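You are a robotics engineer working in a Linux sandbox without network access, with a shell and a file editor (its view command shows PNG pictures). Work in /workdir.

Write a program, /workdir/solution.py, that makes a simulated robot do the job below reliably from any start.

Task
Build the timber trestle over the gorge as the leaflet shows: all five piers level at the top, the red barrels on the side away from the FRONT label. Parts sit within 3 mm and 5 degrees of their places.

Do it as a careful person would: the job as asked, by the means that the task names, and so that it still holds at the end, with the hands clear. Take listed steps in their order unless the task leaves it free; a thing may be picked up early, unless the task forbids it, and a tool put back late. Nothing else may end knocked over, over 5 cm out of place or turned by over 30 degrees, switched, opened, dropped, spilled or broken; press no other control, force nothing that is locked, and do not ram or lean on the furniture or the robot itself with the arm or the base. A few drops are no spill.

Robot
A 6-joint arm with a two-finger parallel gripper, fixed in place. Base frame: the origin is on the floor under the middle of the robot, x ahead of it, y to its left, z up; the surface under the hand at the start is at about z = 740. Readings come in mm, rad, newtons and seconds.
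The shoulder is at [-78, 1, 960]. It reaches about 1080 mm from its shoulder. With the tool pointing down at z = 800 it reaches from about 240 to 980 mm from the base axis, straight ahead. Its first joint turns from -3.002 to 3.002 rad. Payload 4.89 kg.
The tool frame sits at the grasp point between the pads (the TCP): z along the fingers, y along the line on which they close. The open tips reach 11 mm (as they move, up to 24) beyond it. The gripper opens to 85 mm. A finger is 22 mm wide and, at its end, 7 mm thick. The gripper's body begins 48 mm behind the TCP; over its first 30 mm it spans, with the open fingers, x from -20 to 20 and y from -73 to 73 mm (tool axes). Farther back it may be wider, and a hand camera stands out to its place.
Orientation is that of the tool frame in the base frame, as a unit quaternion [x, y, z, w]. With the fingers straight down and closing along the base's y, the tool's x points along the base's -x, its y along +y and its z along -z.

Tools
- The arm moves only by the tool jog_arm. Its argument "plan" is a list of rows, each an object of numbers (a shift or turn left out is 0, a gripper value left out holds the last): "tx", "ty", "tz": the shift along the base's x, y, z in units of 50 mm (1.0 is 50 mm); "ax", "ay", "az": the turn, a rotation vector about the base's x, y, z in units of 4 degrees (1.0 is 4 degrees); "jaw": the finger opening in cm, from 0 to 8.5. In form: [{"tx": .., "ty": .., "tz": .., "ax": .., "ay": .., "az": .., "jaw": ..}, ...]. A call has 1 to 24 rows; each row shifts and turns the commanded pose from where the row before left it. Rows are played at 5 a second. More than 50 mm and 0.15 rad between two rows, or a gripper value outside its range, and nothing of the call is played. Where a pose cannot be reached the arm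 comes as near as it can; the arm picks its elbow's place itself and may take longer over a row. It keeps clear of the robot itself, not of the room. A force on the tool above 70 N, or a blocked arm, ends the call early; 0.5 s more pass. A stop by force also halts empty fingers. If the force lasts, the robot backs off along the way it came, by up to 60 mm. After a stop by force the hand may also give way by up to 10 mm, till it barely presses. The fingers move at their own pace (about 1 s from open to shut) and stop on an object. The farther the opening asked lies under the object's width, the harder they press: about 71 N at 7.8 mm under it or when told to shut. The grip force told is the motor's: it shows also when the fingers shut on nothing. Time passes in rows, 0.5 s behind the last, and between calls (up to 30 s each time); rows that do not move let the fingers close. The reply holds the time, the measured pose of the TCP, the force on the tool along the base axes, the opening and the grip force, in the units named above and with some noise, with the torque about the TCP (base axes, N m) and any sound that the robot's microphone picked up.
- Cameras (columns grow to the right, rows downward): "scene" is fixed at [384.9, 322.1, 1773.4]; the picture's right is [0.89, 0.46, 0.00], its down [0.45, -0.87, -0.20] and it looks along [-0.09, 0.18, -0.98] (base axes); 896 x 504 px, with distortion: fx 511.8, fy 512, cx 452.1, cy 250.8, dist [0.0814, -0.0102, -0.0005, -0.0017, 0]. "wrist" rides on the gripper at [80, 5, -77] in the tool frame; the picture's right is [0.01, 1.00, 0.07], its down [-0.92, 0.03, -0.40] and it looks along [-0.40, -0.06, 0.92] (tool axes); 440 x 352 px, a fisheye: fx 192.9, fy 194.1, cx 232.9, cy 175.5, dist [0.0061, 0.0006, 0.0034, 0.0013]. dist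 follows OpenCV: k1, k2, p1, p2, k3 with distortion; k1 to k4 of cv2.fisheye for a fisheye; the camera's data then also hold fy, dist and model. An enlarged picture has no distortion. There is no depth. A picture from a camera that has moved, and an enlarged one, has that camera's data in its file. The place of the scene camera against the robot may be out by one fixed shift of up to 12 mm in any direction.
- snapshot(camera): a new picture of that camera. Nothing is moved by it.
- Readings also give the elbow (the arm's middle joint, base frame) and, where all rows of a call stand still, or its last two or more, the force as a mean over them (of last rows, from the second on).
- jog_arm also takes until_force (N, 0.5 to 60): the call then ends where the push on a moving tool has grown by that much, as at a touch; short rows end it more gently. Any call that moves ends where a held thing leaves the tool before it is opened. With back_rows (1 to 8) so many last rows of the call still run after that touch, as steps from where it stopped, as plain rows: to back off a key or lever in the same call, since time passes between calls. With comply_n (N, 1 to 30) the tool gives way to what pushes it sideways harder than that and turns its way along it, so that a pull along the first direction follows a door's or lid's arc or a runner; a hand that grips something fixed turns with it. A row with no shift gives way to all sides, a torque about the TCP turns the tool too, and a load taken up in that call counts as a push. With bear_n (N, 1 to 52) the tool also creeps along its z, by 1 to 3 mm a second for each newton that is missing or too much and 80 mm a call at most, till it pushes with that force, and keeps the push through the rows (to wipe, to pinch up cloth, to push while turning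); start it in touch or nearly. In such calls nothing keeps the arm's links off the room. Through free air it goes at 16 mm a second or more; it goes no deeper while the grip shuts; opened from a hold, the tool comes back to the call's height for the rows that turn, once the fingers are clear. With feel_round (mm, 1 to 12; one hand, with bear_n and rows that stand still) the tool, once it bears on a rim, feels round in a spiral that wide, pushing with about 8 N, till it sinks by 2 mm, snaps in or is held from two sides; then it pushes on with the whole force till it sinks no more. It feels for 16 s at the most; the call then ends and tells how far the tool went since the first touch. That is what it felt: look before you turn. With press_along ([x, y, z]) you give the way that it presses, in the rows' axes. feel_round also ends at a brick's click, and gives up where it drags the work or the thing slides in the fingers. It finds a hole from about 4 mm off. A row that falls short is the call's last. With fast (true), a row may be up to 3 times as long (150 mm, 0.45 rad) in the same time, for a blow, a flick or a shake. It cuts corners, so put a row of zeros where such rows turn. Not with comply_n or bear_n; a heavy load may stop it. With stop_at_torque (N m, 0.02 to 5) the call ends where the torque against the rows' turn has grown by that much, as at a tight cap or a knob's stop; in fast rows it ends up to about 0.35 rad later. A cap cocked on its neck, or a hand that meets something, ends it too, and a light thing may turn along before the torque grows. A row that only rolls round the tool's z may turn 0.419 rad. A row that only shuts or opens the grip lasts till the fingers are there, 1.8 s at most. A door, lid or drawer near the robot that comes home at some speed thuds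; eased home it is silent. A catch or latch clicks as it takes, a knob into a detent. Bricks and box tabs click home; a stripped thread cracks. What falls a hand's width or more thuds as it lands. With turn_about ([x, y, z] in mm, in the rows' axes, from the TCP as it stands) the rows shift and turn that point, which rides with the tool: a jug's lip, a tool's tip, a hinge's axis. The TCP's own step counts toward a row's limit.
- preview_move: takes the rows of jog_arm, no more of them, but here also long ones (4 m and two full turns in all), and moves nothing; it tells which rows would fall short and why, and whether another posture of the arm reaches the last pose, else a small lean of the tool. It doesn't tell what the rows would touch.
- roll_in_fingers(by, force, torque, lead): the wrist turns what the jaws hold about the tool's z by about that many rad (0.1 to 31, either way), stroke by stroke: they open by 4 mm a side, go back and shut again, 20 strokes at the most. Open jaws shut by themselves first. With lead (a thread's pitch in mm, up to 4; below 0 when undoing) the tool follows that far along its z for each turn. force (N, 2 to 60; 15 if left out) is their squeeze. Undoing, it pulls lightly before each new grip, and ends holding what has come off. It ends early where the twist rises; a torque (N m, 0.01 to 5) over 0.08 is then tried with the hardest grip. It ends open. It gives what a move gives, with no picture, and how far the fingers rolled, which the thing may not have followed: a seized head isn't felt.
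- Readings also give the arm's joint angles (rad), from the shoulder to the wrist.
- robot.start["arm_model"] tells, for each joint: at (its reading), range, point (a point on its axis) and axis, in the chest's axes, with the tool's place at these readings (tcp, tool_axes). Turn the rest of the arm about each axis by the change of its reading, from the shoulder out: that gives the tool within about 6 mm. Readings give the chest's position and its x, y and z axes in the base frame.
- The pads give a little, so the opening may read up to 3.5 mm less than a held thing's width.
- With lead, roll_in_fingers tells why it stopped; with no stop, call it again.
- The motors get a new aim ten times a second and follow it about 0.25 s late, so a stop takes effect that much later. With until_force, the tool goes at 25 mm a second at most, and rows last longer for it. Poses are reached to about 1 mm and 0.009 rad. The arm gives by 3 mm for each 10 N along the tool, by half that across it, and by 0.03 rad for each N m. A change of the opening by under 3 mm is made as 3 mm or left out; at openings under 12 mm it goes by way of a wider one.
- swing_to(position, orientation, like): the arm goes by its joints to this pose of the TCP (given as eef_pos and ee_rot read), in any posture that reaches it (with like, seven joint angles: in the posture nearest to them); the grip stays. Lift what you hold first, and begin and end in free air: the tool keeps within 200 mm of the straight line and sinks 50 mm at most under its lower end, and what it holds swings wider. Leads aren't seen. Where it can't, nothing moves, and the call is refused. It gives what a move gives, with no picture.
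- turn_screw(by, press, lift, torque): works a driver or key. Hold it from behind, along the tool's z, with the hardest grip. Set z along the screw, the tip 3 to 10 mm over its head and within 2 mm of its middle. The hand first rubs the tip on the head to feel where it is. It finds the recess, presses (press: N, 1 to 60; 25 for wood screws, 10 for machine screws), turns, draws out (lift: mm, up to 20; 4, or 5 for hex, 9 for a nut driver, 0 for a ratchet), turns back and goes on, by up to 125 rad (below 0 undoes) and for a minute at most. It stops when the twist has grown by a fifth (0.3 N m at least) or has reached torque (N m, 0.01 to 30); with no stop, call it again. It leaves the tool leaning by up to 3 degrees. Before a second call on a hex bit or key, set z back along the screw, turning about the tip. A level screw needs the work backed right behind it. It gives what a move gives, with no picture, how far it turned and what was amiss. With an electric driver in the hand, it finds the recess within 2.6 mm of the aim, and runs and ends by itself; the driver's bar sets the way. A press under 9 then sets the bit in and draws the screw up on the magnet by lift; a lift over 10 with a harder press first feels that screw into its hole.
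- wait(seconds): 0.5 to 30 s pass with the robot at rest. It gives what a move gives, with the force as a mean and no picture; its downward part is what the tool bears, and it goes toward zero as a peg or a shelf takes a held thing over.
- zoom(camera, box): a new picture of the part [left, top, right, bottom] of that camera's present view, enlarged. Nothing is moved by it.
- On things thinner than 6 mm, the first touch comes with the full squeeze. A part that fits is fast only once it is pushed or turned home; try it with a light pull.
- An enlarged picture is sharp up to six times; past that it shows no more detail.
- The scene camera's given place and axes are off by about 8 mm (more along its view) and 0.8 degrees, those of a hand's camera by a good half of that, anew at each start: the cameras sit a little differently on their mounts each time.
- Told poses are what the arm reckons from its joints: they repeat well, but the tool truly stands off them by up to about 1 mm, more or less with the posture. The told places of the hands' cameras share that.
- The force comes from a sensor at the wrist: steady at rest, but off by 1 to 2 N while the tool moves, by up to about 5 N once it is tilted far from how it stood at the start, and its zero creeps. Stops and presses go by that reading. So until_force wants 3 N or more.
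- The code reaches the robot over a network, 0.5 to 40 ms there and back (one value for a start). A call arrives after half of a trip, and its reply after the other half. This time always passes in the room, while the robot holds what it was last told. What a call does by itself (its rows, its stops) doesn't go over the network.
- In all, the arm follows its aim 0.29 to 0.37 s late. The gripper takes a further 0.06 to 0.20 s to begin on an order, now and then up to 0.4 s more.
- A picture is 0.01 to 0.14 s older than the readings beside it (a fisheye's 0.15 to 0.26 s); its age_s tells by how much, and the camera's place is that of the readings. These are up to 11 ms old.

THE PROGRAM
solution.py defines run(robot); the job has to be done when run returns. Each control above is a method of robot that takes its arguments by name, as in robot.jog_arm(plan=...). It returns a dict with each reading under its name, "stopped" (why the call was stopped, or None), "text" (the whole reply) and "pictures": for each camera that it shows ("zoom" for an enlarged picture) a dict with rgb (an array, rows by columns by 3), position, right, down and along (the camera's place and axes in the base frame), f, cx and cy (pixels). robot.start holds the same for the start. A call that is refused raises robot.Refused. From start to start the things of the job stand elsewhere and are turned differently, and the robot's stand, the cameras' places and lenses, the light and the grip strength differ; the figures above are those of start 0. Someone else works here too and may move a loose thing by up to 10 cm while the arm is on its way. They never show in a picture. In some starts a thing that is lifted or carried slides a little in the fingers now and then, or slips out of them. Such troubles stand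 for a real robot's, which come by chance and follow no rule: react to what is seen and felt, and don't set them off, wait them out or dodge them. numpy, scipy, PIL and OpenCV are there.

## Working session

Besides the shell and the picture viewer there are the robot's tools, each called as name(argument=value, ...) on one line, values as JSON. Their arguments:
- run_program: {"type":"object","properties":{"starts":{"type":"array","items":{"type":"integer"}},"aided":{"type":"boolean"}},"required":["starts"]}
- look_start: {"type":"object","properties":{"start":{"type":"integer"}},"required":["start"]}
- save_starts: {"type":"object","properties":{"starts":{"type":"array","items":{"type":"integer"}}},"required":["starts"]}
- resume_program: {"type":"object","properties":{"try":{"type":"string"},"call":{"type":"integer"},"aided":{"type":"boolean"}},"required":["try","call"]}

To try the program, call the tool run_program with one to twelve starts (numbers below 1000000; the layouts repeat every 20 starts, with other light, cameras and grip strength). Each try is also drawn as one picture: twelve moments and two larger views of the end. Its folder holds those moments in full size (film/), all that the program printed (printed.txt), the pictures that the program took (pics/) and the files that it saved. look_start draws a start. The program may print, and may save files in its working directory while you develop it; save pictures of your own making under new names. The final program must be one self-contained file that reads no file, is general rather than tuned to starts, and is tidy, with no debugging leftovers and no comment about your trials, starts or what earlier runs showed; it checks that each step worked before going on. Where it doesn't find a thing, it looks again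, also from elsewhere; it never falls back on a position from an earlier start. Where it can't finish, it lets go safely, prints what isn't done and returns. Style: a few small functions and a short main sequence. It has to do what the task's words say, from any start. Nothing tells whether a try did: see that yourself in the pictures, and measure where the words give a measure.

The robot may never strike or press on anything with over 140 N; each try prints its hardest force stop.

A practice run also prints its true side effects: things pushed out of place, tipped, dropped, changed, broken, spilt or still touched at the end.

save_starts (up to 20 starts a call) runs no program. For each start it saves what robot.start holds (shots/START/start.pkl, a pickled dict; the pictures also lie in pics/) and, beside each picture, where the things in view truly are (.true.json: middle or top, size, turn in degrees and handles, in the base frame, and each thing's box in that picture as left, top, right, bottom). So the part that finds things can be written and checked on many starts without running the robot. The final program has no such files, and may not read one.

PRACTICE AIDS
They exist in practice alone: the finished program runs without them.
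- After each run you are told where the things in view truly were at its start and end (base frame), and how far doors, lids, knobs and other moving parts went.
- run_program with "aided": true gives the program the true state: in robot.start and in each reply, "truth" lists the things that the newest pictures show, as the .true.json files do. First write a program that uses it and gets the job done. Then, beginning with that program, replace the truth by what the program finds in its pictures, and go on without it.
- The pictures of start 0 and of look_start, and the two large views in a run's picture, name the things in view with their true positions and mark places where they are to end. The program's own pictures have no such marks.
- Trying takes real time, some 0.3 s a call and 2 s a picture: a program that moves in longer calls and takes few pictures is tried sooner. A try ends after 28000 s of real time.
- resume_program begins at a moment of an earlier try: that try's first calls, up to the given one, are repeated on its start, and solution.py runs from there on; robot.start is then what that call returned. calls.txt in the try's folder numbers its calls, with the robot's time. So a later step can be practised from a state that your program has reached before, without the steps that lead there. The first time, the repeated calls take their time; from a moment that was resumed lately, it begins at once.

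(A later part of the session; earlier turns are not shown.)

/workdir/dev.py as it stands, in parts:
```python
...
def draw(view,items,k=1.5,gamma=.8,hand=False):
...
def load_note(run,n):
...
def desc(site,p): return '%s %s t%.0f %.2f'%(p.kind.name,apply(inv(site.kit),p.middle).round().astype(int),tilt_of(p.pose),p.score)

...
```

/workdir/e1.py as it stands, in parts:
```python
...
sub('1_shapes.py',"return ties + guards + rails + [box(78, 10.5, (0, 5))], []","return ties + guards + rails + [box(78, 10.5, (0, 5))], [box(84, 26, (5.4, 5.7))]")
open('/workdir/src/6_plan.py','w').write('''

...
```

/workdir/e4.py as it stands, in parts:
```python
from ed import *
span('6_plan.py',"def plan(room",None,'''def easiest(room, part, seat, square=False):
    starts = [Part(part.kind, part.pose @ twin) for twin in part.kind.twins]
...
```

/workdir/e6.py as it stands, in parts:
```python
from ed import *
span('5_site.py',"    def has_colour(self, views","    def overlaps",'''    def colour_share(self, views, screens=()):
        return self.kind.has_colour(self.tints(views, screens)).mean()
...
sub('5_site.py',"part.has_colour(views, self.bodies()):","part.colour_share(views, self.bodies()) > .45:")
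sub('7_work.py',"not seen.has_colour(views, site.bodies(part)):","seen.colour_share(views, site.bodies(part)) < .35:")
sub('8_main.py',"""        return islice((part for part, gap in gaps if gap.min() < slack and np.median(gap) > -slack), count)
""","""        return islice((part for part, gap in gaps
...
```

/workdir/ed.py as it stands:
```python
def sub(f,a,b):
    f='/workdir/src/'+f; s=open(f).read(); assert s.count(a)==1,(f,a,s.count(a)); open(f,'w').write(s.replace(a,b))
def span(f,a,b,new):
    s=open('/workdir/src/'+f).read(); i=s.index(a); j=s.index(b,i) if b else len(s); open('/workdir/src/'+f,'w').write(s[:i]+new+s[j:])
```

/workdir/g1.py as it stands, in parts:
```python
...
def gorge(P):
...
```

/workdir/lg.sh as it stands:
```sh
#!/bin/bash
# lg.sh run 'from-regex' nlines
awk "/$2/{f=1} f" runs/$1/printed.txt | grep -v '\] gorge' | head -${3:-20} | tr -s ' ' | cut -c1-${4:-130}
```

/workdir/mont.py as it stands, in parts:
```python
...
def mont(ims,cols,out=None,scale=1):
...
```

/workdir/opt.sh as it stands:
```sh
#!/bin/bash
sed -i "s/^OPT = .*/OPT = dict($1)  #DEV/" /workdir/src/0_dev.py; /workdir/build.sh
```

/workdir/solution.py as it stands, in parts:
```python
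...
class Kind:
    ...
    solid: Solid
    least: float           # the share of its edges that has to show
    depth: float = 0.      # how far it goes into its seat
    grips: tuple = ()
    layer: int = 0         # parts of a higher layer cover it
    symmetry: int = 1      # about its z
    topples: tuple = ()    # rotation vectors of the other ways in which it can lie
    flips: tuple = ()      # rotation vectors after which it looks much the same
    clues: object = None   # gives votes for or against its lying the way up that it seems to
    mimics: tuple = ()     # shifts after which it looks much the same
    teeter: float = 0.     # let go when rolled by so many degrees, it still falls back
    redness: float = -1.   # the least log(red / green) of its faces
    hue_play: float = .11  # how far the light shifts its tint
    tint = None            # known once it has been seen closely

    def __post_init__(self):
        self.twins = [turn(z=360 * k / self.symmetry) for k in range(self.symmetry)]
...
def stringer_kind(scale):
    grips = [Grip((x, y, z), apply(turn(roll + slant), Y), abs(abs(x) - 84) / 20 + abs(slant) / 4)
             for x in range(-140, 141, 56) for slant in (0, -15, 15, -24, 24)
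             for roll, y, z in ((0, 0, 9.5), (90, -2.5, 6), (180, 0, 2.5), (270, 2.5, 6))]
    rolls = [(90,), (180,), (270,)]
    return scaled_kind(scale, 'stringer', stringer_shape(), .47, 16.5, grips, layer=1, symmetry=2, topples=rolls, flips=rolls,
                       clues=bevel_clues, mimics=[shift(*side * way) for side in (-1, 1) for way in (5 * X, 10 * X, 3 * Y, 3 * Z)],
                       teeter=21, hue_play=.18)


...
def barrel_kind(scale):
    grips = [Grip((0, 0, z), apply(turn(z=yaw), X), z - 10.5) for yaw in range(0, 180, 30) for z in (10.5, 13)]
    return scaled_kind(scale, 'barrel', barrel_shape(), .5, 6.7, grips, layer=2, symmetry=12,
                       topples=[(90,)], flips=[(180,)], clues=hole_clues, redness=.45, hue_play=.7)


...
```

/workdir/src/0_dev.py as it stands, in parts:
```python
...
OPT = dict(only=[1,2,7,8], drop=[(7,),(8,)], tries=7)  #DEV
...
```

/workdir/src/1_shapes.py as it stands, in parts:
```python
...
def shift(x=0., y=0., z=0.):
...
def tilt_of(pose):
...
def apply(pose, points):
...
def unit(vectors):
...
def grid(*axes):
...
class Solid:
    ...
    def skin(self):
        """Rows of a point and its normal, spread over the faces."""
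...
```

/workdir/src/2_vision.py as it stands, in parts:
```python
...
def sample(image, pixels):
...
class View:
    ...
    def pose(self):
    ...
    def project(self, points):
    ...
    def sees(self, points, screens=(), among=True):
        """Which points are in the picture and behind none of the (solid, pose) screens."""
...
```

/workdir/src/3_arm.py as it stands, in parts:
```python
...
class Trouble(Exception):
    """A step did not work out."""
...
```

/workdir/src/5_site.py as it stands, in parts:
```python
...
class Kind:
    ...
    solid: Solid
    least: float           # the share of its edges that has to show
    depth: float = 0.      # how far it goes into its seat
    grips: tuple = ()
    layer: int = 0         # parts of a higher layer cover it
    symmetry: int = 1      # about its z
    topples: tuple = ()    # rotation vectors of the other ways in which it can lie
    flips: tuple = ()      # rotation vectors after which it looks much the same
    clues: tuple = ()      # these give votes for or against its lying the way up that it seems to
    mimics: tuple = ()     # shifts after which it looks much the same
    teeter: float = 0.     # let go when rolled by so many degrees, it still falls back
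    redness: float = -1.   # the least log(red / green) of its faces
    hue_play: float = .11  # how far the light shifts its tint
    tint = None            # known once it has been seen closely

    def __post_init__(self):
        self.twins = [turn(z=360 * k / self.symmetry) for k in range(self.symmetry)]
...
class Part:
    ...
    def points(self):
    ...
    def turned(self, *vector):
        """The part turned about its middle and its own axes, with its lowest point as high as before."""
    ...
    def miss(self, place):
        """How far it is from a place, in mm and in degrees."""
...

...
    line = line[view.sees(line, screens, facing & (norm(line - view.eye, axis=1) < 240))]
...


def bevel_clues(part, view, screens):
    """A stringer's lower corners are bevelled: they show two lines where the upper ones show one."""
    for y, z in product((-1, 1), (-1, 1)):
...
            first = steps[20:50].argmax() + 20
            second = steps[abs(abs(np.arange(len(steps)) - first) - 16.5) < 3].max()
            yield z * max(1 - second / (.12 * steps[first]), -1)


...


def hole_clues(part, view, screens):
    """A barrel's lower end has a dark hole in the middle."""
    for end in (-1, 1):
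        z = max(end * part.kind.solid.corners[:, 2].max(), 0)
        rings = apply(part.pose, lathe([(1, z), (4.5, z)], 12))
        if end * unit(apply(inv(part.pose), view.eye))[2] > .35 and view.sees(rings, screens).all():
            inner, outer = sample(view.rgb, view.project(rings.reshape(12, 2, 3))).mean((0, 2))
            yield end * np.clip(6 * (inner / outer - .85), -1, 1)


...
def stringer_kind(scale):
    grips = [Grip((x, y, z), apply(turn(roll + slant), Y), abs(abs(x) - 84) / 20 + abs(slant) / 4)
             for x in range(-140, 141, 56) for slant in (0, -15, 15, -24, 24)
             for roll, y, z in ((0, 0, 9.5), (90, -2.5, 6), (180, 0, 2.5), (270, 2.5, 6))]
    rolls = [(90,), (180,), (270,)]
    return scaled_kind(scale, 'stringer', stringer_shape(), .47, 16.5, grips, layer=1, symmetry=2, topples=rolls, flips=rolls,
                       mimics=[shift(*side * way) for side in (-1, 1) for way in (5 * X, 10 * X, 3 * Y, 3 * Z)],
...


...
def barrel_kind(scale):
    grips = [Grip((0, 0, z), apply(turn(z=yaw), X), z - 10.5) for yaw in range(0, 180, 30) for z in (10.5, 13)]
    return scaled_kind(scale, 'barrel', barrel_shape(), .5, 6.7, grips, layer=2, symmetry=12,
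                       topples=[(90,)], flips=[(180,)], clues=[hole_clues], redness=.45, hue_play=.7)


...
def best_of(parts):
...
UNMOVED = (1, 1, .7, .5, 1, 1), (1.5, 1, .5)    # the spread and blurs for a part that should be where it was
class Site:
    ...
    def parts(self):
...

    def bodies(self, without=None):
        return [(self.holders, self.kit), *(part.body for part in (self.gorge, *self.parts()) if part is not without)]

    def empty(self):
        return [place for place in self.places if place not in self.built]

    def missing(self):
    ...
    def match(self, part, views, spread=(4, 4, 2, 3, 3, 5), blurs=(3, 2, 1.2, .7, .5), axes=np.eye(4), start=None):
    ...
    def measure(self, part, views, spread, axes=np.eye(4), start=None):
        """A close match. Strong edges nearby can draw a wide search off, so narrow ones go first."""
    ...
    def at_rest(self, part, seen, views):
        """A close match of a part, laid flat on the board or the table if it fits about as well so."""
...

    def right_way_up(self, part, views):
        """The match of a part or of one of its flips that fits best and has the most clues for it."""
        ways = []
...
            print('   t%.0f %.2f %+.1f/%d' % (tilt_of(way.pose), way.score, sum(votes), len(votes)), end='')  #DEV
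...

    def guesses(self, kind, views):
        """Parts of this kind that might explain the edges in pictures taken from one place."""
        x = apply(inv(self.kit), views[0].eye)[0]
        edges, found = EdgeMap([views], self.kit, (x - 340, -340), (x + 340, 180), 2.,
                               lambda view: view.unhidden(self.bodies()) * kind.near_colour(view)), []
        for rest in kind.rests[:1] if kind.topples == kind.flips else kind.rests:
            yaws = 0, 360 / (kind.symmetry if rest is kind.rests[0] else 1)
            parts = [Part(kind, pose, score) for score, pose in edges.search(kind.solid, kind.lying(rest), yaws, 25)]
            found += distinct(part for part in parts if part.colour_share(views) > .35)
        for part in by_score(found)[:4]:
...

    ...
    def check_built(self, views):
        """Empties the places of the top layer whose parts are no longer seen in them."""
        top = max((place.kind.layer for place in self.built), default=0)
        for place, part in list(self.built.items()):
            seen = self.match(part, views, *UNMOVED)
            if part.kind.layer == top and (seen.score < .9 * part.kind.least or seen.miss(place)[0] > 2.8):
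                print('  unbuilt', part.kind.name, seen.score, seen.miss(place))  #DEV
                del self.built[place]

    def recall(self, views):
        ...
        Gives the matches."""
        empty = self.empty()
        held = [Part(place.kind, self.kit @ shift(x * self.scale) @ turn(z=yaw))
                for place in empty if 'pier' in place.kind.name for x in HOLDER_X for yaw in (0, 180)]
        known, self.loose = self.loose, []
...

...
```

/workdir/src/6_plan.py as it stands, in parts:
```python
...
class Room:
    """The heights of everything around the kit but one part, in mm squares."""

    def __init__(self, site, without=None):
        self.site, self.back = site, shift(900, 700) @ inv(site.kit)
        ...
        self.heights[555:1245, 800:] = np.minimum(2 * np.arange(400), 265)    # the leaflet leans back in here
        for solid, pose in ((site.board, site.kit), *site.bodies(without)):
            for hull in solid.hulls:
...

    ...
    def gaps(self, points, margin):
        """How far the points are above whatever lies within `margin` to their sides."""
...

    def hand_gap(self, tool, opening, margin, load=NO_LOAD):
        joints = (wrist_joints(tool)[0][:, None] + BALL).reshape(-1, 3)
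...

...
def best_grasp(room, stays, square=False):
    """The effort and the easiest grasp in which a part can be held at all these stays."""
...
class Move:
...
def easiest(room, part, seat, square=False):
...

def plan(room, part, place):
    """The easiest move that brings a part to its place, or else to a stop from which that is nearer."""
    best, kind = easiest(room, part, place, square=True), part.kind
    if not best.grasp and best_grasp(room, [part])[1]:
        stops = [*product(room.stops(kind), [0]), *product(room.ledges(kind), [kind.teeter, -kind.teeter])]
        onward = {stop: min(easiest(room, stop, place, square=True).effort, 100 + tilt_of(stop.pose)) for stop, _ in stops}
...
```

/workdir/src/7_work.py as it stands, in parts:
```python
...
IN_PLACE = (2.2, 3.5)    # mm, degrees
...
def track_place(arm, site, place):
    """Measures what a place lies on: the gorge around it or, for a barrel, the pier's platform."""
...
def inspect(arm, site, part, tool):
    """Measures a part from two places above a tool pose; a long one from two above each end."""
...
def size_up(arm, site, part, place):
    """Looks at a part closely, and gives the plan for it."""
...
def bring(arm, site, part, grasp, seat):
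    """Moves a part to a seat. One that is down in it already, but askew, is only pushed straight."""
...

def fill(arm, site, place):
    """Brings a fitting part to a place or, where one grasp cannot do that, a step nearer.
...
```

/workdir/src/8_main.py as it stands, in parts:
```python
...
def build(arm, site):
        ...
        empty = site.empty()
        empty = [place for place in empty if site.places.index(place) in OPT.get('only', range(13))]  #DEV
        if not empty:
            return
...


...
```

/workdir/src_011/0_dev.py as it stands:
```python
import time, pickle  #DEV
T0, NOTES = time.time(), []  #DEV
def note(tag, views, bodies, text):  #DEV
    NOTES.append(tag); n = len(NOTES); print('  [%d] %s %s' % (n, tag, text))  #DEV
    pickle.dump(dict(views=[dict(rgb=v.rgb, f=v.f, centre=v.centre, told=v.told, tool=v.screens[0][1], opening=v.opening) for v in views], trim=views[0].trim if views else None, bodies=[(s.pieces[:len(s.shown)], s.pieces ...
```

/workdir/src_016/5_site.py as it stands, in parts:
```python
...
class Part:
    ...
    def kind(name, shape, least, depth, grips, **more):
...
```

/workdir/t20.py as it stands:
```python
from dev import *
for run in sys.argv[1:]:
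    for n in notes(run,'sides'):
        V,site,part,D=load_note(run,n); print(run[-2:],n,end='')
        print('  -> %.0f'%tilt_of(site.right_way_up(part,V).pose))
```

View /workdir/v/a.png

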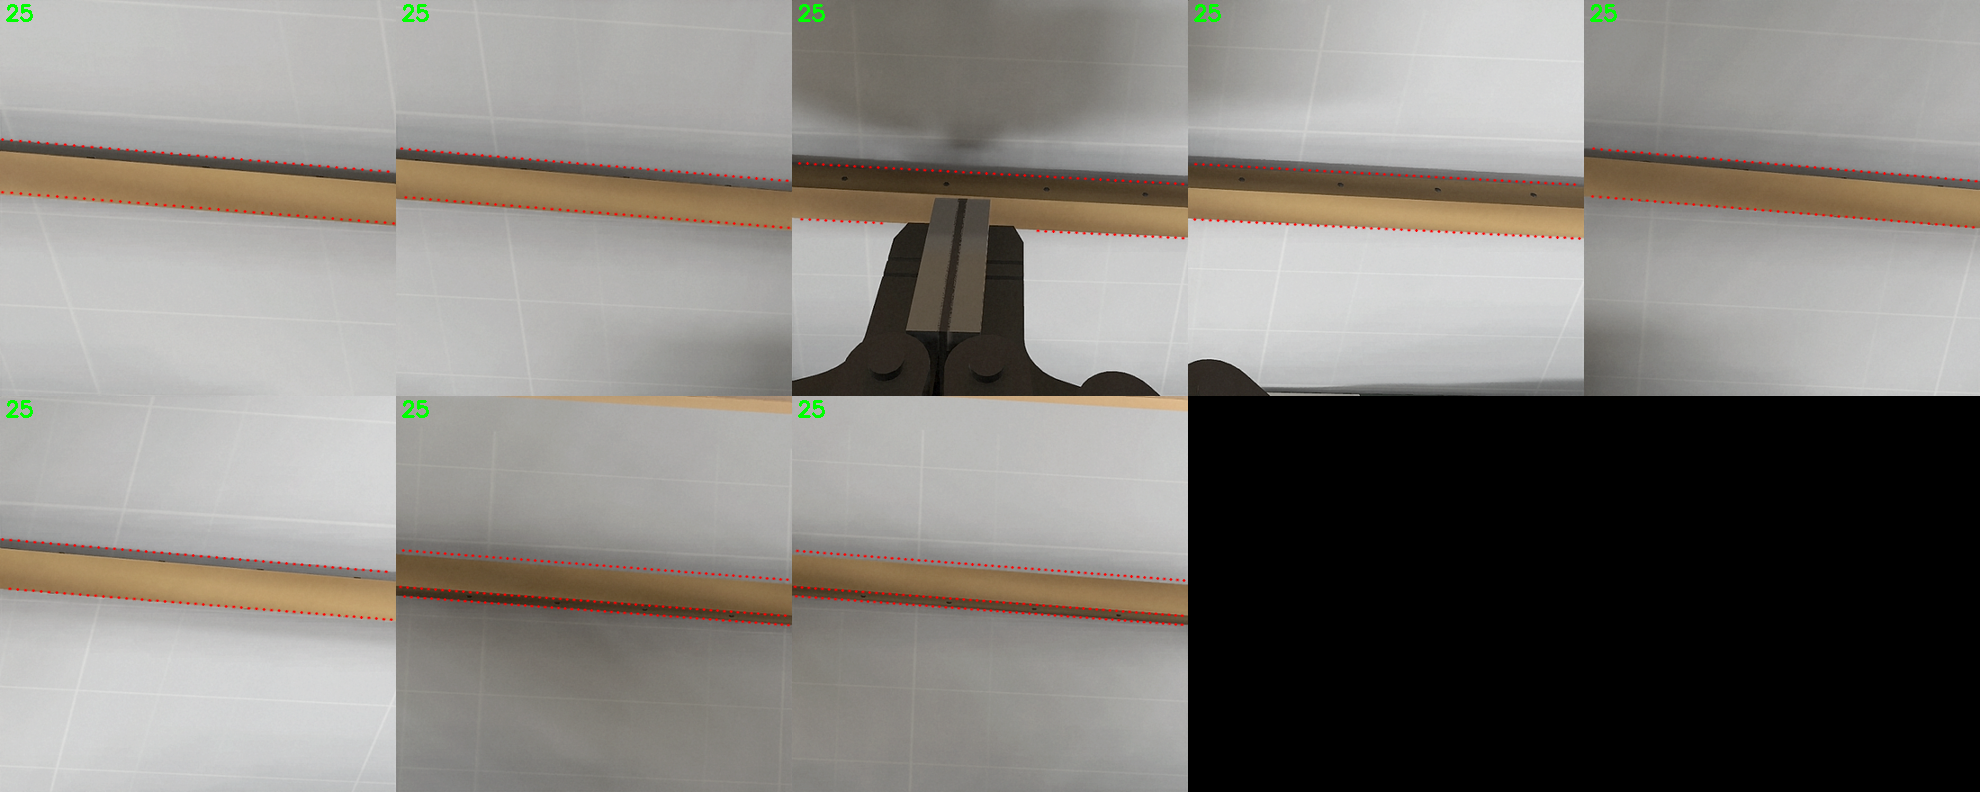

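```bash
cd /workdir && export OMP_NUM_THREADS=1 OPENBLAS_NUM_THREADS=1 && python3 - <<'EOF'
from ed import *
span('5_site.py','def bevel_clues','def hole_clues','''def strip_along(part, view, screens, y, z, half):
    """The brightness of a strip along a face or a corner of a stringer, in 1 x 0.1 mm cells, as far as it is well seen."""
    middle, extent = part.kind.solid.middle, np.ptp(part.kind.solid.corners, axis=0) / 2
    line = apply(part.pose, middle + extent * grid(np.arange(-1, 1, 1 / extent[0]), (y,), (z,)))
    facing = all(side * way > .3 for side, way in zip((y, z), unit((apply(inv(part.pose), view.eye) - middle)[1:])) if side)
    across = np.arange(-half, half, .1)[:, None] * unit(np.cross(line[0] - view.eye, part.pose[:3, 0]))
    line = line[view.sees(line, screens, facing & (norm(line - view.eye, axis=1) < 240))]
    return sample(view.rgb, view.project(line[:, None] + across)).mean(2) if len(line) > 45 else None


def bevel_clues(part, view, screens):
    """A stringer's lower corners are bevelled: they show two lines where the upper ones show one."""
    for y, z in product((-1, 1), (-1, 1)):
        if (strip := strip_along(part, view, screens, y, z, 3.5)) is not None:
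            steps = abs(np.diff(np.sqrt(strip.mean(0))))
            first = steps[20:50].argmax() + 20
            second = steps[abs(abs(np.arange(len(steps)) - first) - 16.5) < 3].max()
            yield z * max(1 - second / (.12 * steps[first]), -1)


def bolt_clues(part, view, screens):
    """A stringer has small dark bolt heads on its sides only."""
    y, z = max(((1, 0), (-1, 0), (0, 1), (0, -1)), key=part.pose[2, 1:3].dot)
    if (strip := strip_along(part, view, screens, y, z, 2.5)) is not None:
        darkness = 1 - strip[3:-3] / np.minimum(strip[:-6], strip[6:]).clip(1)
        yield (abs(y) - abs(z)) * np.clip(10 * (darkness.max() - .17), -1, 1)


''')
sub('5_site.py','clues=bevel_clues, mimics=[shift(*side * way) for side in (-1, 1) for way in (5 * X, 10 * X, 3 * Y, 3 * Z)],\n                       teeter=21, hue_play=.18)','mimics=[shift(*side * way) for side in (-1, 1) for way in (5 * X, 10 * X, 3 * Y, 3 * Z)],\n                       clues=[bevel_clues, bolt_clues], teeter=21, hue_play=.18)')
sub('5_site.py','clues=hole_clues','clues=[hole_clues]')
sub('5_site.py','clues: object = None   # gives votes','clues: tuple = ()      # these give votes')
span('5_site.py','    def right_way_up','    def guesses','''    def right_way_up(self, part, views):
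        """The match of a part or of one of its flips that fits best and has the most clues for it."""
        ways = []
        for start in (part.turned(*flip).pose for flip in ((), *part.kind.flips)):
            way = self.at_rest(part, self.measure(part, views, (3, 3, 2, 4, 2, 3), start, start), views)
            votes = [vote for clue, view in product(part.kind.clues, views) for vote in clue(way, view, self.bodies(part))]
            print('   t%.0f %.2f %+.1f/%d' % (tilt_of(way.pose), way.score, sum(votes), len(votes)), end='')  #DEV
            ways.append(replace(way, score=way.score + .04 * sum(votes) + .02 * way.pose[2, 2]))
        return best_of(ways)

''')
EOF
python3 t20.py 018_start3 018_start8 018_start5 018_start7 | tr -s ' ' | sed 's/ 0\./ ./g'; ./opt.sh "only=[1,2,7,8], drop=[(7,),(8,)], tries=7"
```

```text
t3 15 t11 .53 +4.0/12 t108 .49 -4.0/12 t168 .54 +12.0/12 t77 .45 -12.0/12 -> 168
t3 21 t2 .58 +4.5/10 t90 .40 -8.5/10 t178 .52 +8.7/10 t84 .40 -4.8/10 -> 178
t3 26 t1 .62 +5.4/10 t88 .46 -9.0/10 t179 .65 +8.9/10 t84 .45 -5.1/10 -> 179
t3 30 t2 .64 +5.1/10 t83 .45 -4.6/10 t179 .66 +9.3/10 t91 .43 -9.2/10 -> 179
t8 15 t95 .57 +2.1/13 t6 .39 -9.3/13 t90 .69 +11.9/13 t175 .48 -2.5/13 -> 90
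t8 19 t79 .63 +10.5/11 t3 .46 -9.5/13 t103 .62 +5.5/9 t166 .57 -7.4/9 -> 79
t8 24 t0 .69 +10.0/12 t89 .50 -4.5/12 t179 .73 +5.7/12 t81 .52 -5.0/12 -> 0
t8 27 t90 .44 +14.3/15 t0 .30 -10.7/15 t86 .54 +1.6/15 t173 .55 -7.5/16 -> 90
t8 31 t90 .68 +13.0/14 t1 .47 -10.2/14 t96 .53 +3.3/15 t180 .40 -5.7/14 -> 90
t5 12 t180 .60 +4.0/12 t87 .50 -3.4/12 t0 .68 +9.1/12 t87 .55 -5.5/12 -> 0
t5 16 t11 .13 +6.0/10 t90 .10 -6.0/12 t176 .16 +10.0/12 t87 .15 -8.0/12 -> 176
t5 20 t0 .66 +8.2/12 t83 .53 -2.6/12 t180 .63 +5.8/12 t88 .54 -4.1/12 -> 0
t5 26 t86 .48 -8.2/12 t179 .58 +5.5/12 t88 .44 -4.5/12 t0 .64 +10.6/12 -> 0
t5 30 t178 .58 +5.4/12 t87 .50 -3.7/12 t1 .61 +8.6/12 t85 .50 -5.9/12 -> 1
t5 34 t0 .66 +9.2/12 t90 .43 -8.0/12 t180 .63 +6.5/12 t76 .48 -6.7/10 -> 0
t7 15 t12 .64 +7.4/10 t89 .49 -4.4/10 t168 .60 +4.3/10 t86 .48 -4.4/10 -> 12
t7 21 t99 .55 -4.0/6 t180 .59 +0.3/6 t79 .51 -0.3/6 t1 .65 +3.7/6 -> 1
t7 25 t0 .49 +7.6/8 t76 .55 -2.4/8 t180 .45 +2.3/8 t90 .51 -7.7/8 -> 0
t7 30 t90 .44 -6.9/10 t179 .59 +4.2/10 t80 .58 -3.2/10 t0 .56 +8.0/10 -> 0
1573 solution.py
```

run_program(starts=[3,8])

```text
start 3: the program ran to its end; ended at 769 s after 650 calls; force stops 0; side effects: trestle stringer0 on the floor; picture: runs/021_start3/film.png
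truly, at the start (base frame, mm): shortest timber pier middle [537.0, 728.0, 765.0], turned -178.0 degrees; medium timber pier middle [-63.0, 714.0, 780.0], turned 2.0 degrees; tallest timber pier middle [-4.0, 709.0, 789.0], turned -178.0 degrees; tall timber pier middle [478.0, 732.0, 786.0], turned 2.0 degrees; short timber pier middle [-122.0, 705.0, 771.0], turned -178.0 degrees; stone abutment middle [200.0, 535.0, 767.0], turned 71.0 degrees; long stringer middle [236.0, 604.0, 749.0], turned -175.0 degrees; track deck middle [-163.0, 536.0, 748.0], turned 76.0 degrees; red water barrel middle [-78.0, 546.0, 753.0], turned 125.0 degrees; stone abutment middle [416.0, 530.0, 767.0], turned 66.0 degrees; long stringer middle [242.0, 572.0, 749.0], turned -178.0 degrees; track deck middle [616.0, 679.0, 750.0], turned 57.0 degrees; red water barrel middle [500.0, 643.0, 753.0], turned -70.0 degrees
truly, at the end (base frame, mm): shortest timber pier middle [537.0, 728.0, 765.0], turned -178.0 degrees; medium timber pier middle [-63.0, 714.0, 780.0], turned 2.0 degrees; tallest timber pier middle [-4.0, 709.0, 789.0], turned -178.0 degrees; tall timber pier middle [478.0, 732.0, 786.0], turned 2.0 degrees; short timber pier middle [-122.0, 705.0, 771.0], turned -178.0 degrees; stone abutment middle [72.0, 712.0, 832.0], turned -178.0 degrees; long stringer middle [-240.0, 307.0, -1.0], turned 175.0 degrees; track deck middle [-163.0, 536.0, 748.0], turned 76.0 degrees; red water barrel middle [-78.0, 546.0, 753.0], turned 125.0 degrees; stone abutment middle [402.0, 723.0, 832.0], turned 2.0 degrees; long stringer middle [236.0, 734.0, 846.0], turned 2.0 degrees; track deck middle [616.0, 679.0, 750.0], turned 57.0 degrees; red water barrel middle [500.0, 643.0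, 753.0], turned -70.0 degrees; plaster gorge middle [237.0, 718.0, 779.0], turned 2.0 degrees; trestle leaflet middle [166.0, 965.0, 867.0], turned -5.0 degrees; trestle kit board middle [239.0, 659.0, 743.0], turned 2.0 degrees
                                                                                                                                                                                                                                                                                                                                                                                                                                                                                                                                                                                                                                                                                                                                                                                                                                                                                                                                                                                                                                                                                                                                                                                                                                                                                                                                                                                                                                                                                                                                                                                                                                                                                                                                                                                                                                                                                                                                                                                                                                                                                                                                                                                                                                                          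                                BUILT 3 ['stringer: practice drop @137', 'stringer: it is not where it was @278', 'stringer: it was not found @331', 'stringer: it was not found @384', 'stringer: it was not found @437', 'stringer: it was not found @490', 'stringer: it was not found @543', 'stringer: it was not found @596'] t 956

start 8: the program ran to its end; ended at 603 s after 509 calls; force stops 0; side effects: none; picture: runs/021_start8/film.png
truly, at the start (base frame, mm): shortest timber pier middle [592.0, 608.0, 773.0], turned 173.0 degrees; medium timber pier middle [11.0, 683.0, 787.0], turned -7.0 degrees; tallest timber pier middle [67.0, 670.0, 796.0], turned 173.0 degrees; tall timber pier middle [535.0, 620.0, 793.0], turned -7.0 degrees; short timber pier middle [-47.0, 683.0, 779.0], turned 173.0 degrees; stone abutment middle [58.0, 507.0, 775.0], turned -44.0 degrees; long stringer middle [270.0, 553.0, 757.0], turned 168.0 degrees; track deck middle [-94.0, 760.0, 750.0], turned 85.0 degrees; red water barrel middle [-28.0, 541.0, 761.0], turned 63.0 degrees; stone abutment middle [655.0, 449.0, 775.0], turned -52.0 degrees; long stringer middle [295.0, 485.0, 757.0], turned -18.0 degrees; track deck middle [677.0, 599.0, 758.0], turned -121.0 degrees; red water barrel middle [587.0, 488.0, 761.0], turned -177.0 degrees
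truly, at the end (base frame, mm): shortest timber pier middle [592.0, 608.0, 773.0], turned 173.0 degrees; medium timber pier middle [11.0, 683.0, 787.0], turned -7.0 degrees; tallest timber pier middle [67.0, 670.0, 796.0], turned 173.0 degrees; tall timber pier middle [535.0, 620.0, 793.0], turned -7.0 degrees; short timber pier middle [-47.0, 683.0, 779.0], turned 173.0 degrees; stone abutment middle [140.0, 661.0, 838.0], turned 174.0 degrees; long stringer middle [333.0, 671.0, 821.0], turned -1.0 degrees; track deck middle [-94.0, 760.0, 750.0], turned 85.0 degrees; red water barrel middle [-28.0, 541.0, 761.0], turned 63.0 degrees; stone abutment middle [461.0, 624.0, 838.0], turned -7.0 degrees; long stringer middle [299.0, 628.0, 851.0], turned 173.0 degrees; track deck middle [677.0, 599.0, 758.0], turned -121.0 degrees; red water barrel middle [587.0, 488.0, 761.0], turned -177.0 degrees; plaster gorge middle [301.0, 642.0, 786.0], turned -7.0 degrees; trestle leaflet middle [222.0, 899.0, 875.0], turned -15.0 degrees; trestle kit board middle [294.0, 585.0, 751.0], turned -7.0 degrees
                                                                                                                                                                                                                                                                                                                                                                                                                                                                                                                                                                                                                                                                                                                                                                                                                                                                                                                                                                                                                                                                                                                                                                                                                                                                                                                                    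                                                                                                                                                                                                                                                                                                                                                                                                                                                                                                                                                                                                                                                                                                                                                                                                                                                                                                                                                                                                                                                                                                                                        BUILT 4 ['stringer: practice drop @133', 'stringer: it is not where it was @245', 'stringer: practice drop @395'] t 689
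```

```bash
cd /workdir && cat > lh.sh <<'EOF'
#!/bin/bash
# lh.sh run from-regex nlines
./lg.sh $1 "$2" 400 125 | egrep 'sides|miss|plan|inspect|Trouble|width .* of|down|close|unbuilt' | sed 's/plan: width/P/; s/score//; s/inspect n[0-9]*/insp/; s/ cost [0-9.]*//; s/hover.*down: off/down/; s/to place/to/; s/ 0\./ ./g; s/\.0,/,/g' | head -$3 | tr -s ' ' | tr '\n' ';'; echo
EOF
chmod +x lh.sh; ./lh.sh 021_start3 practice 27; ./lh.sh 021_start8 practice 45
```

```text
Trouble: practice drop; [14] close [ -22. -107. 137.];missing [] [('stringer', [-23, -176, 12.0], 99, .72)]; t0 .65 +4.2/12 t89 .52 +4.0/12 t179 .69 -0.9/12 t86 .56 +1.0/12 [15] sides -> 0; P 9.8 at [-83. . 3.] lean 0 -> 0, to [0. .]; [16] insp .81 moved [0.9 .1]; width 9.9 of 9.8, force 61; down [-0.3 .6 .1] [-0. -0.1 .3] [-1.1, -1.1, 4.8] ; [19] insp .72 moved [1.1 .1]; miss [0.9 .1]; t99 .00 -1.7/12 t11 .00 +1.8/12 t81 .00 -9.8/12 t169 .00 +9.8/12 [21] sides -> 169; P 9.8 at [84. -0. 9.] lean 10 -> 69, to [ 43. 111.]; [22] insp .02 moved [9.7 .5];Trouble: it is not where it was; [24] close [ -0. 16. 133.];missing ['stringer'] [];Trouble: it was not found; [26] close [ -0. 16. 133.];missing ['stringer'] [];Trouble: it was not found; [28] close [ -0. 16. 133.];missing ['stringer'] [];Trouble: it was not found; [30] close [ -0. 16. 133.];missing ['stringer'] [];Trouble: it was not found; [32] close [ -0. 16. 133.];
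Trouble: practice drop; [14] close [-10. -54. 138.];missing [] [('stringer', [9, -56, 21.0], 103, .66)]; t106 .63 +5.2/10 t14 .51 -5.6/9 t75 .72 +8.8/10 t164 .57 -8.8/10 [15] sides -> 75; P 11.5 at [-81. 1. 6.] lean 16 -> 69, to [68. 21.]; [16] insp .67 moved [1. .2]; width 11.5 of 11.5, force 38; down [ .4 -0. -1.4] [0.2 . .1] [2.5, -0.8, 2.3] ; [18] insp .48 moved [5.3 .5];Trouble: it is not where it was; [20] close [ 6. -74. 80.];missing [] [('stringer', [1, -49, 69.0], 0, .7)]; t0 .70 +8.7/12 t85 .51 -4.9/12 t180 .70 +5.4/12 t90 .48 -7.1/12 [21] sides -> 0; P 9.6 at [-81. -0. -4.] lean 0 -> 0, to [0. .]; [22] insp .82 moved [0.5 .2]; width 9.5 of 9.6, force 62; down [-0.4 .3 .8] [0.4 .6 . ] [0.7, .4, .9] 13: the force o; [25] insp .76 moved [0.7 .1]; miss [0.5 .1]; t0 .67 +8.7/12 t90 .49 -7.9/12 t180 .64 +6.7/12 t80 .50 -6.6/10 [27] sides -> 0; P 9.6 at [-81. . 3.] lean 0 -> 0, to [0. .]; [28] insp .80 moved [0.4 .2]; width 9.5 of 9.6, force 65;Trouble: practice drop; [30] close [ 21. -95. 136.];missing [] [('stringer', [-16, -63, 23.0], 13, .75)]; t14 .68 +9.6/12 t75 .58 -3.2/11 t166 .66 +3.6/12 t87 .54 -0.5/13 [31] sides -> 14; P 9.6 at [-81. . 3.] lean 14 -> 0, to [0. .]; [32] insp .74 moved [0.3 .5]; width 9.5 of 9.6, force 65; down [0.1 .9 .2] [0.1 .2 . ] [-0.9, -2.6, 7.8] ; [35] insp .74 moved [1. .1]; miss [0.9 .1];
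```

```bash
cd /workdir && export OMP_NUM_THREADS=1 && cat > t24.py <<'EOF'
from dev import *
ims=[]
for run,n,idx in (('021_start3',15,(0,3)),('021_start3',17,(0,)),('021_start3',16,(0,-1)),('021_start8',31,(0,)),('021_start8',33,(0,)),('021_start8',34,(0,)),('021_start8',35,(0,-2))):
    V,site,part,D=load_note(run,n); print(n,[desc(site,p) for p in site.parts() if p.kind.name=='stringer'])
    for i in idx:
        im=draw(V[i],[p.body for p in site.parts() if p.kind.name=='stringer'],.8); cv2.putText(im,'%s/%d'%(run[-1],n),(5,20),0,.7,(0,255,0),2); ims.append(im)
mont(ims,5,'v/a.png')
EOF
python3 t24.py
```

```text
15 ['stringer [   0 -146    6] t1 0.00', 'stringer [ -23 -176   12] t99 0.00']
17 ['stringer [ -2 -11 133] t0 0.00', 'stringer [ -23 -176   12] t99 0.00']
16 ['stringer [   0 -146    6] t0 0.00', 'stringer [ -23 -176   12] t99 0.00']
31 ['stringer [-16 -63  23] t13 0.00', 'stringer [ -1  15 101] t0 0.00']
33 ['stringer [ -1 -41 133] t0 0.00', 'stringer [ -1  15 101] t0 0.00']
34 ['stringer [  0 -42 133] t0 0.00', 'stringer [ -1  15 101] t0 0.00']
35 ['stringer [  0 -16 100] t0 0.00', 'stringer [  0  15 101] t0 0.00']
```

View /workdir/v/a.png

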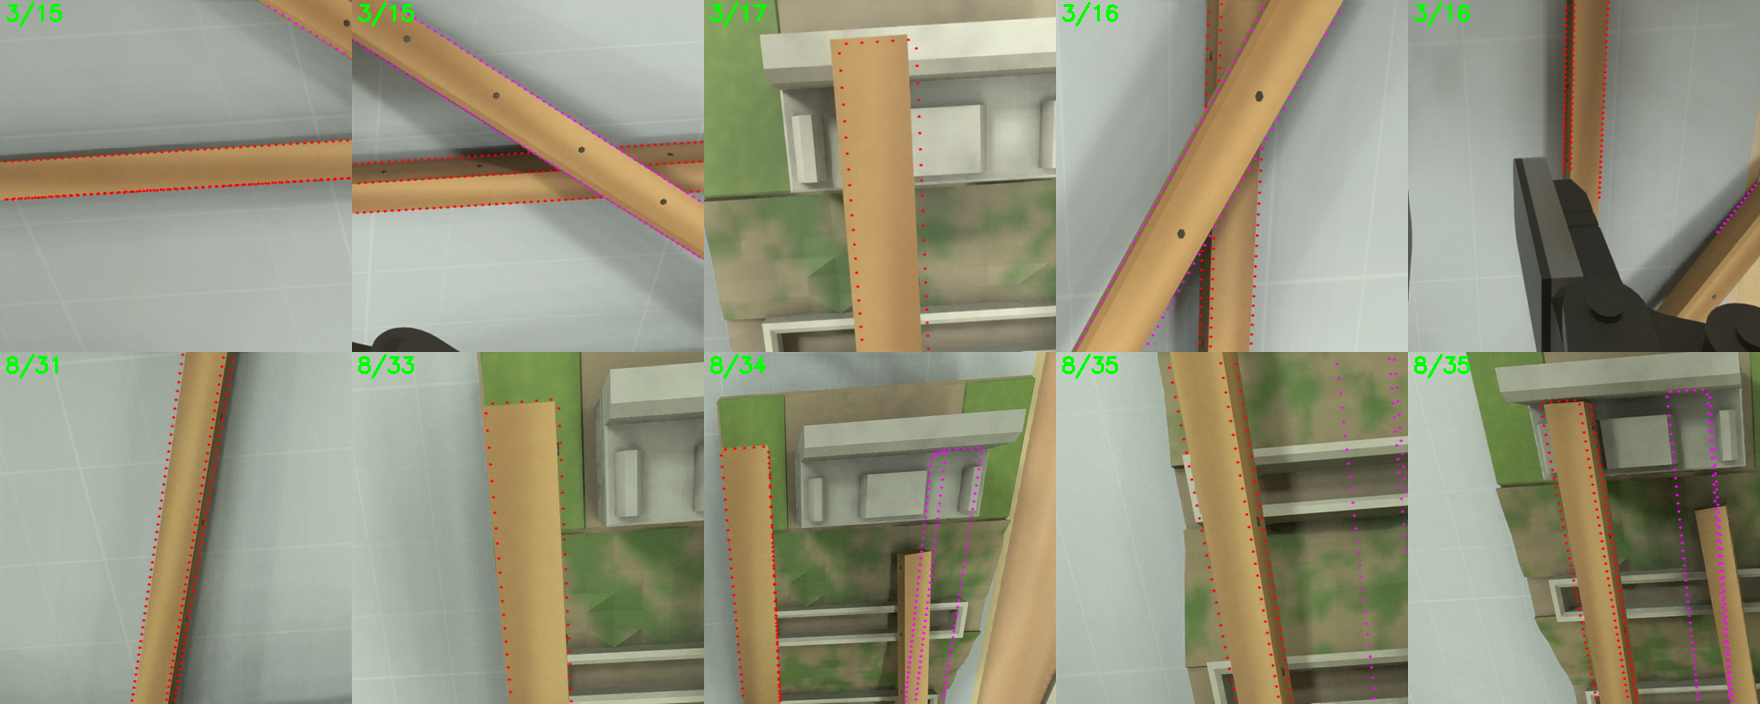

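```bash
cd /workdir && export OMP_NUM_THREADS=1 OPENBLAS_NUM_THREADS=1 && python3 - <<'EOF'
from ed import *
sub('5_site.py','''    def bodies(self, without=None):
        return [(self.holders, self.kit), *(part.body for part in (self.gorge, *self.parts()) if part is not without)]
''','''    def bodies(self, *without):
        return [(self.holders, self.kit), *(part.body for part in (self.gorge, *self.parts()) if part not in without)]

    def top_layer(self):
        """The filled places that nothing is built on, with their parts."""
        top = max((place.kind.layer for place in self.built), default=0)
        return {place: part for place, part in self.built.items() if place.kind.layer == top}

    def loosen(self, part):
        self.built = {place: other for place, other in self.built.items() if other is not part}
        self.loose = [other for other in self.loose if other is not part] + [part]
''')
sub('5_site.py','''        top = max((place.kind.layer for place in self.built), default=0)
        for place, part in list(self.built.items()):
            seen = self.match(part, views, *UNMOVED)
            if part.kind.layer == top and (seen.score < .9 * part.kind.least or seen.miss(place)[0] > 2.8):
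''','''        for place, part in self.top_layer().items():
            seen = self.match(part, views, *UNMOVED)
            if seen.score < .9 * part.kind.least or seen.miss(place)[0] > 2.8:
''')
sub('6_plan.py','but one part, in mm squares','but some parts, in mm squares')
sub('6_plan.py','site, without=None):','site, *without):')
sub('6_plan.py','site.bodies(without)','site.bodies(*without)')
sub('6_plan.py','''    def hand_gap(''','''    def covers(self, part):
        at, normals = part.kind.solid.skin.transpose(1, 0, 2)
        return (self.gaps(apply(part.pose, at - 2 * normals), 0) < -8).mean() > .012

    def hand_gap(''')
sub('6_plan.py','''def plan(room, part, place):
    """The easiest move that brings a part to its place, or else to a stop from which that is nearer."""
    best, kind = easiest(room, part, place, square=True), part.kind
''','''def plan(room, part, place):
    """The easiest move that brings a part to its place if that is due, or else to a stop from which it is nearer."""
    kind, due = part.kind, place is room.site.empty()[0]
    best = easiest(room, part, place, square=True) if due else Move(np.inf, None, part, place)
''')
s=open('src/6_plan.py').read()+'''

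def hindrance(site, part):
    """Another part that lies on this one or keeps the hand from it, or None."""
    def is_free(*gone):
        room = Room(site, part, *gone)
        return not room.covers(part) and best_grasp(room, [part])[1]

    def distance(other):
        return norm(other.points[::15, None] - part.points[::15], axis=2).min()

    others = sorted((other for other in (*site.loose, *site.top_layer().values()) if other is not part), key=distance)
    return None if is_free() else next(filter(is_free, others[:4]), None)
'''
open('src/6_plan.py','w').write(s)
span('7_work.py','def fill(',None,'''def advance(arm, site, part, place):
    """Brings a part to a place or a step nearer, and sees where it is then."""
    move = size_up(arm, site, part, place)
    if (part.miss(move.seat) > IN_PLACE).any():
        bring(arm, site, part, move.grasp, move.seat)
        part.pose = part.turned(-move.roll).pose
        inspect(arm, site, part, move.seat.pose @ move.grasp.pose)
    if move.seat is place and place not in site.carriers:
        track_place(arm, site, place)
    print('  miss', part.miss(place).round(1))  #DEV
    if (part.miss(place) < IN_PLACE).all():
        site.loose.remove(part)
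        site.built[place] = part


def part_for(site, place):
    """The loose part for a place: one that lies free, if possible on the gorge already, and is easy to take."""
    def rank(part):
        room, away = Room(site, part), (abs(apply(inv(site.gorge.pose), part.middle)[:2]) > (200, 65)).any()
        return room.covers(part), away, easiest(room, part, place, square=True).effort, part.miss(place)[0]

    parts = [part for part in site.loose if part.kind is place.kind]
    if not parts:
        raise Trouble('it was not found')
    return min(parts, key=rank)


def fill(arm, site, place):
    """Advances a part for this place, after putting aside what is in the way."""
    part = part_for(site, place)
    if other := part.miss(place)[0] > 8 and hindrance(site, part):
        print('  hindered by', other.kind.name)  #DEV
        site.loosen(other)
        advance(arm, site, other, replace(next(own for own in site.places if own.kind is other.kind)))
    advance(arm, site, part, place)
''')
sub('5_site.py','''        return [place for place in self.places if place not in self.built]
''','''        return [place for k, place in enumerate(self.places) if place not in self.built and k in OPT.get('only', range(13))]  #DEV
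        return [place for place in self.places if place not in self.built]
''')
sub('8_main.py','''        empty = [place for place in empty if site.places.index(place) in OPT.get('only', range(13))]  #DEV
''','')
sub('5_site.py','''        empty = self.empty()
        held''','''        empty = self.empty()
        empty = [place for place in self.places if place not in self.built]  #DEV
        held''')
EOF
cat > t25.py <<'EOF'
from dev import *
V,site,part,D=load_note('021_start3',15)
for p in site.loose: 
    h=hindrance(site,p); print(p.kind.name,Room(site,p).covers(p),h and h.kind.name,end='; ')
V,site,part,D=load_note('021_start8',31); h=hindrance(site,part); print('\n',Room(site,part).covers(part),h and desc(site,h))
V,site,part,D=load_note('021_start8',18); print(desc(site,part),desc(site,Part(part.kind,D['seen'])))
for y in (-6,-4,-2,0,2,4,6):
    print(y,desc(site,site.measure(part,V,(3,3,2,2,2,3),start=part.pose@shift(0,y))))
EOF
python3 t25.py; grep -B1 '\[18\]' runs/021_start8/printed.txt
```

```text
barrel False None; barrel False None; deck False None; deck False None; stringer True stringer; short pier False None; tallest pier False None; tall pier False None; shortest pier False None; medium pier False None; stringer False None; 
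 True stringer [ -1  15 101] t0 0.00
stringer [  0 -46  71] t21 0.00 stringer [  0 -51  71] t21 0.00
-6 stringer [  0 -51  70] t10 0.52
-4 stringer [  0 -51  70] t10 0.52
-2 stringer [  0 -50  71] t11 0.50
0 stringer [  0 -48  76] t25 0.35
2 stringer [ -1 -43  66] t26 0.35
4 stringer [ -1 -42  68] t18 0.39
6 stringer [ -1 -42  68] t18 0.39
  mimics 0.33 0.35 0.34 0.33 0.44 0.33 0.27 0.40 0.39
  [18] inspect n8 score 0.48 moved [5.3 0.5]
```

```bash
cd /workdir && ls && wc -l src/* && cat opt.sh build.sh lh.sh
```

```text
P.pkl
P2.pkl
P3.pkl
P4.pkl
base.py
body.py
build.sh
collect.py
cr2.py
crop.py
data
dev.py
e1.py
e2.py
e3.py
e4.py
e5.py
e6.py
ed.py
g1.py
g2.py
g3.py
g3lib.py
g4.py
g5.py
geo.py
lg.sh
lh.sh
mont.py
o1.txt
o2.txt
o3.txt
o4.txt
opt.sh
pics
runs
shots
show.py
sn.py
solution.py
src
src_011
src_014
src_016
start0
t1.py
t10.py
t11.py
t12.py
t13.py
t14.py
t15.py
t16.py
t17.py
t18.py
t19.py
t2.py
t20.py
t21.py
t22.py
t23.py
t24.py
t25.py
t3.py
t4.py
t5.py
t6.py
t7.py
t8.py
t9.py
v
   18 src/0_dev.py
  252 src/1_shapes.py
  206 src/2_vision.py
  151 src/3_arm.py
   78 src/4_kit.py
  374 src/5_site.py
  175 src/6_plan.py
  245 src/7_work.py
  118 src/8_main.py
 1617 total
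#!/bin/bash
sed -i "s/^OPT = .*/OPT = dict($1)  #DEV/" /workdir/src/0_dev.py; /workdir/build.sh
#!/bin/bash
cd /workdir
if [ "$1" = final ]; then cat src/[1-9]*.py | grep -v '#DEV' > solution.py; else cat src/[0-9]*.py > solution.py; fi
python3 -c "import ast;ast.parse(open('solution.py').read())" && wc -l solution.py
#!/bin/bash
# lh.sh run from-regex nlines
./lg.sh $1 "$2" 400 125 | egrep 'sides|miss|plan|inspect|Trouble|width .* of|down|close|unbuilt' | sed 's/plan: width/P/; s/score//; s/inspect n[0-9]*/insp/; s/ cost [0-9.]*//; s/hover.*down: off/down/; s/to place/to/; s/ 0\./ ./g; s/\.0,/,/g' | head -$3 | tr -s ' ' | tr '\n' ';'; echo
```

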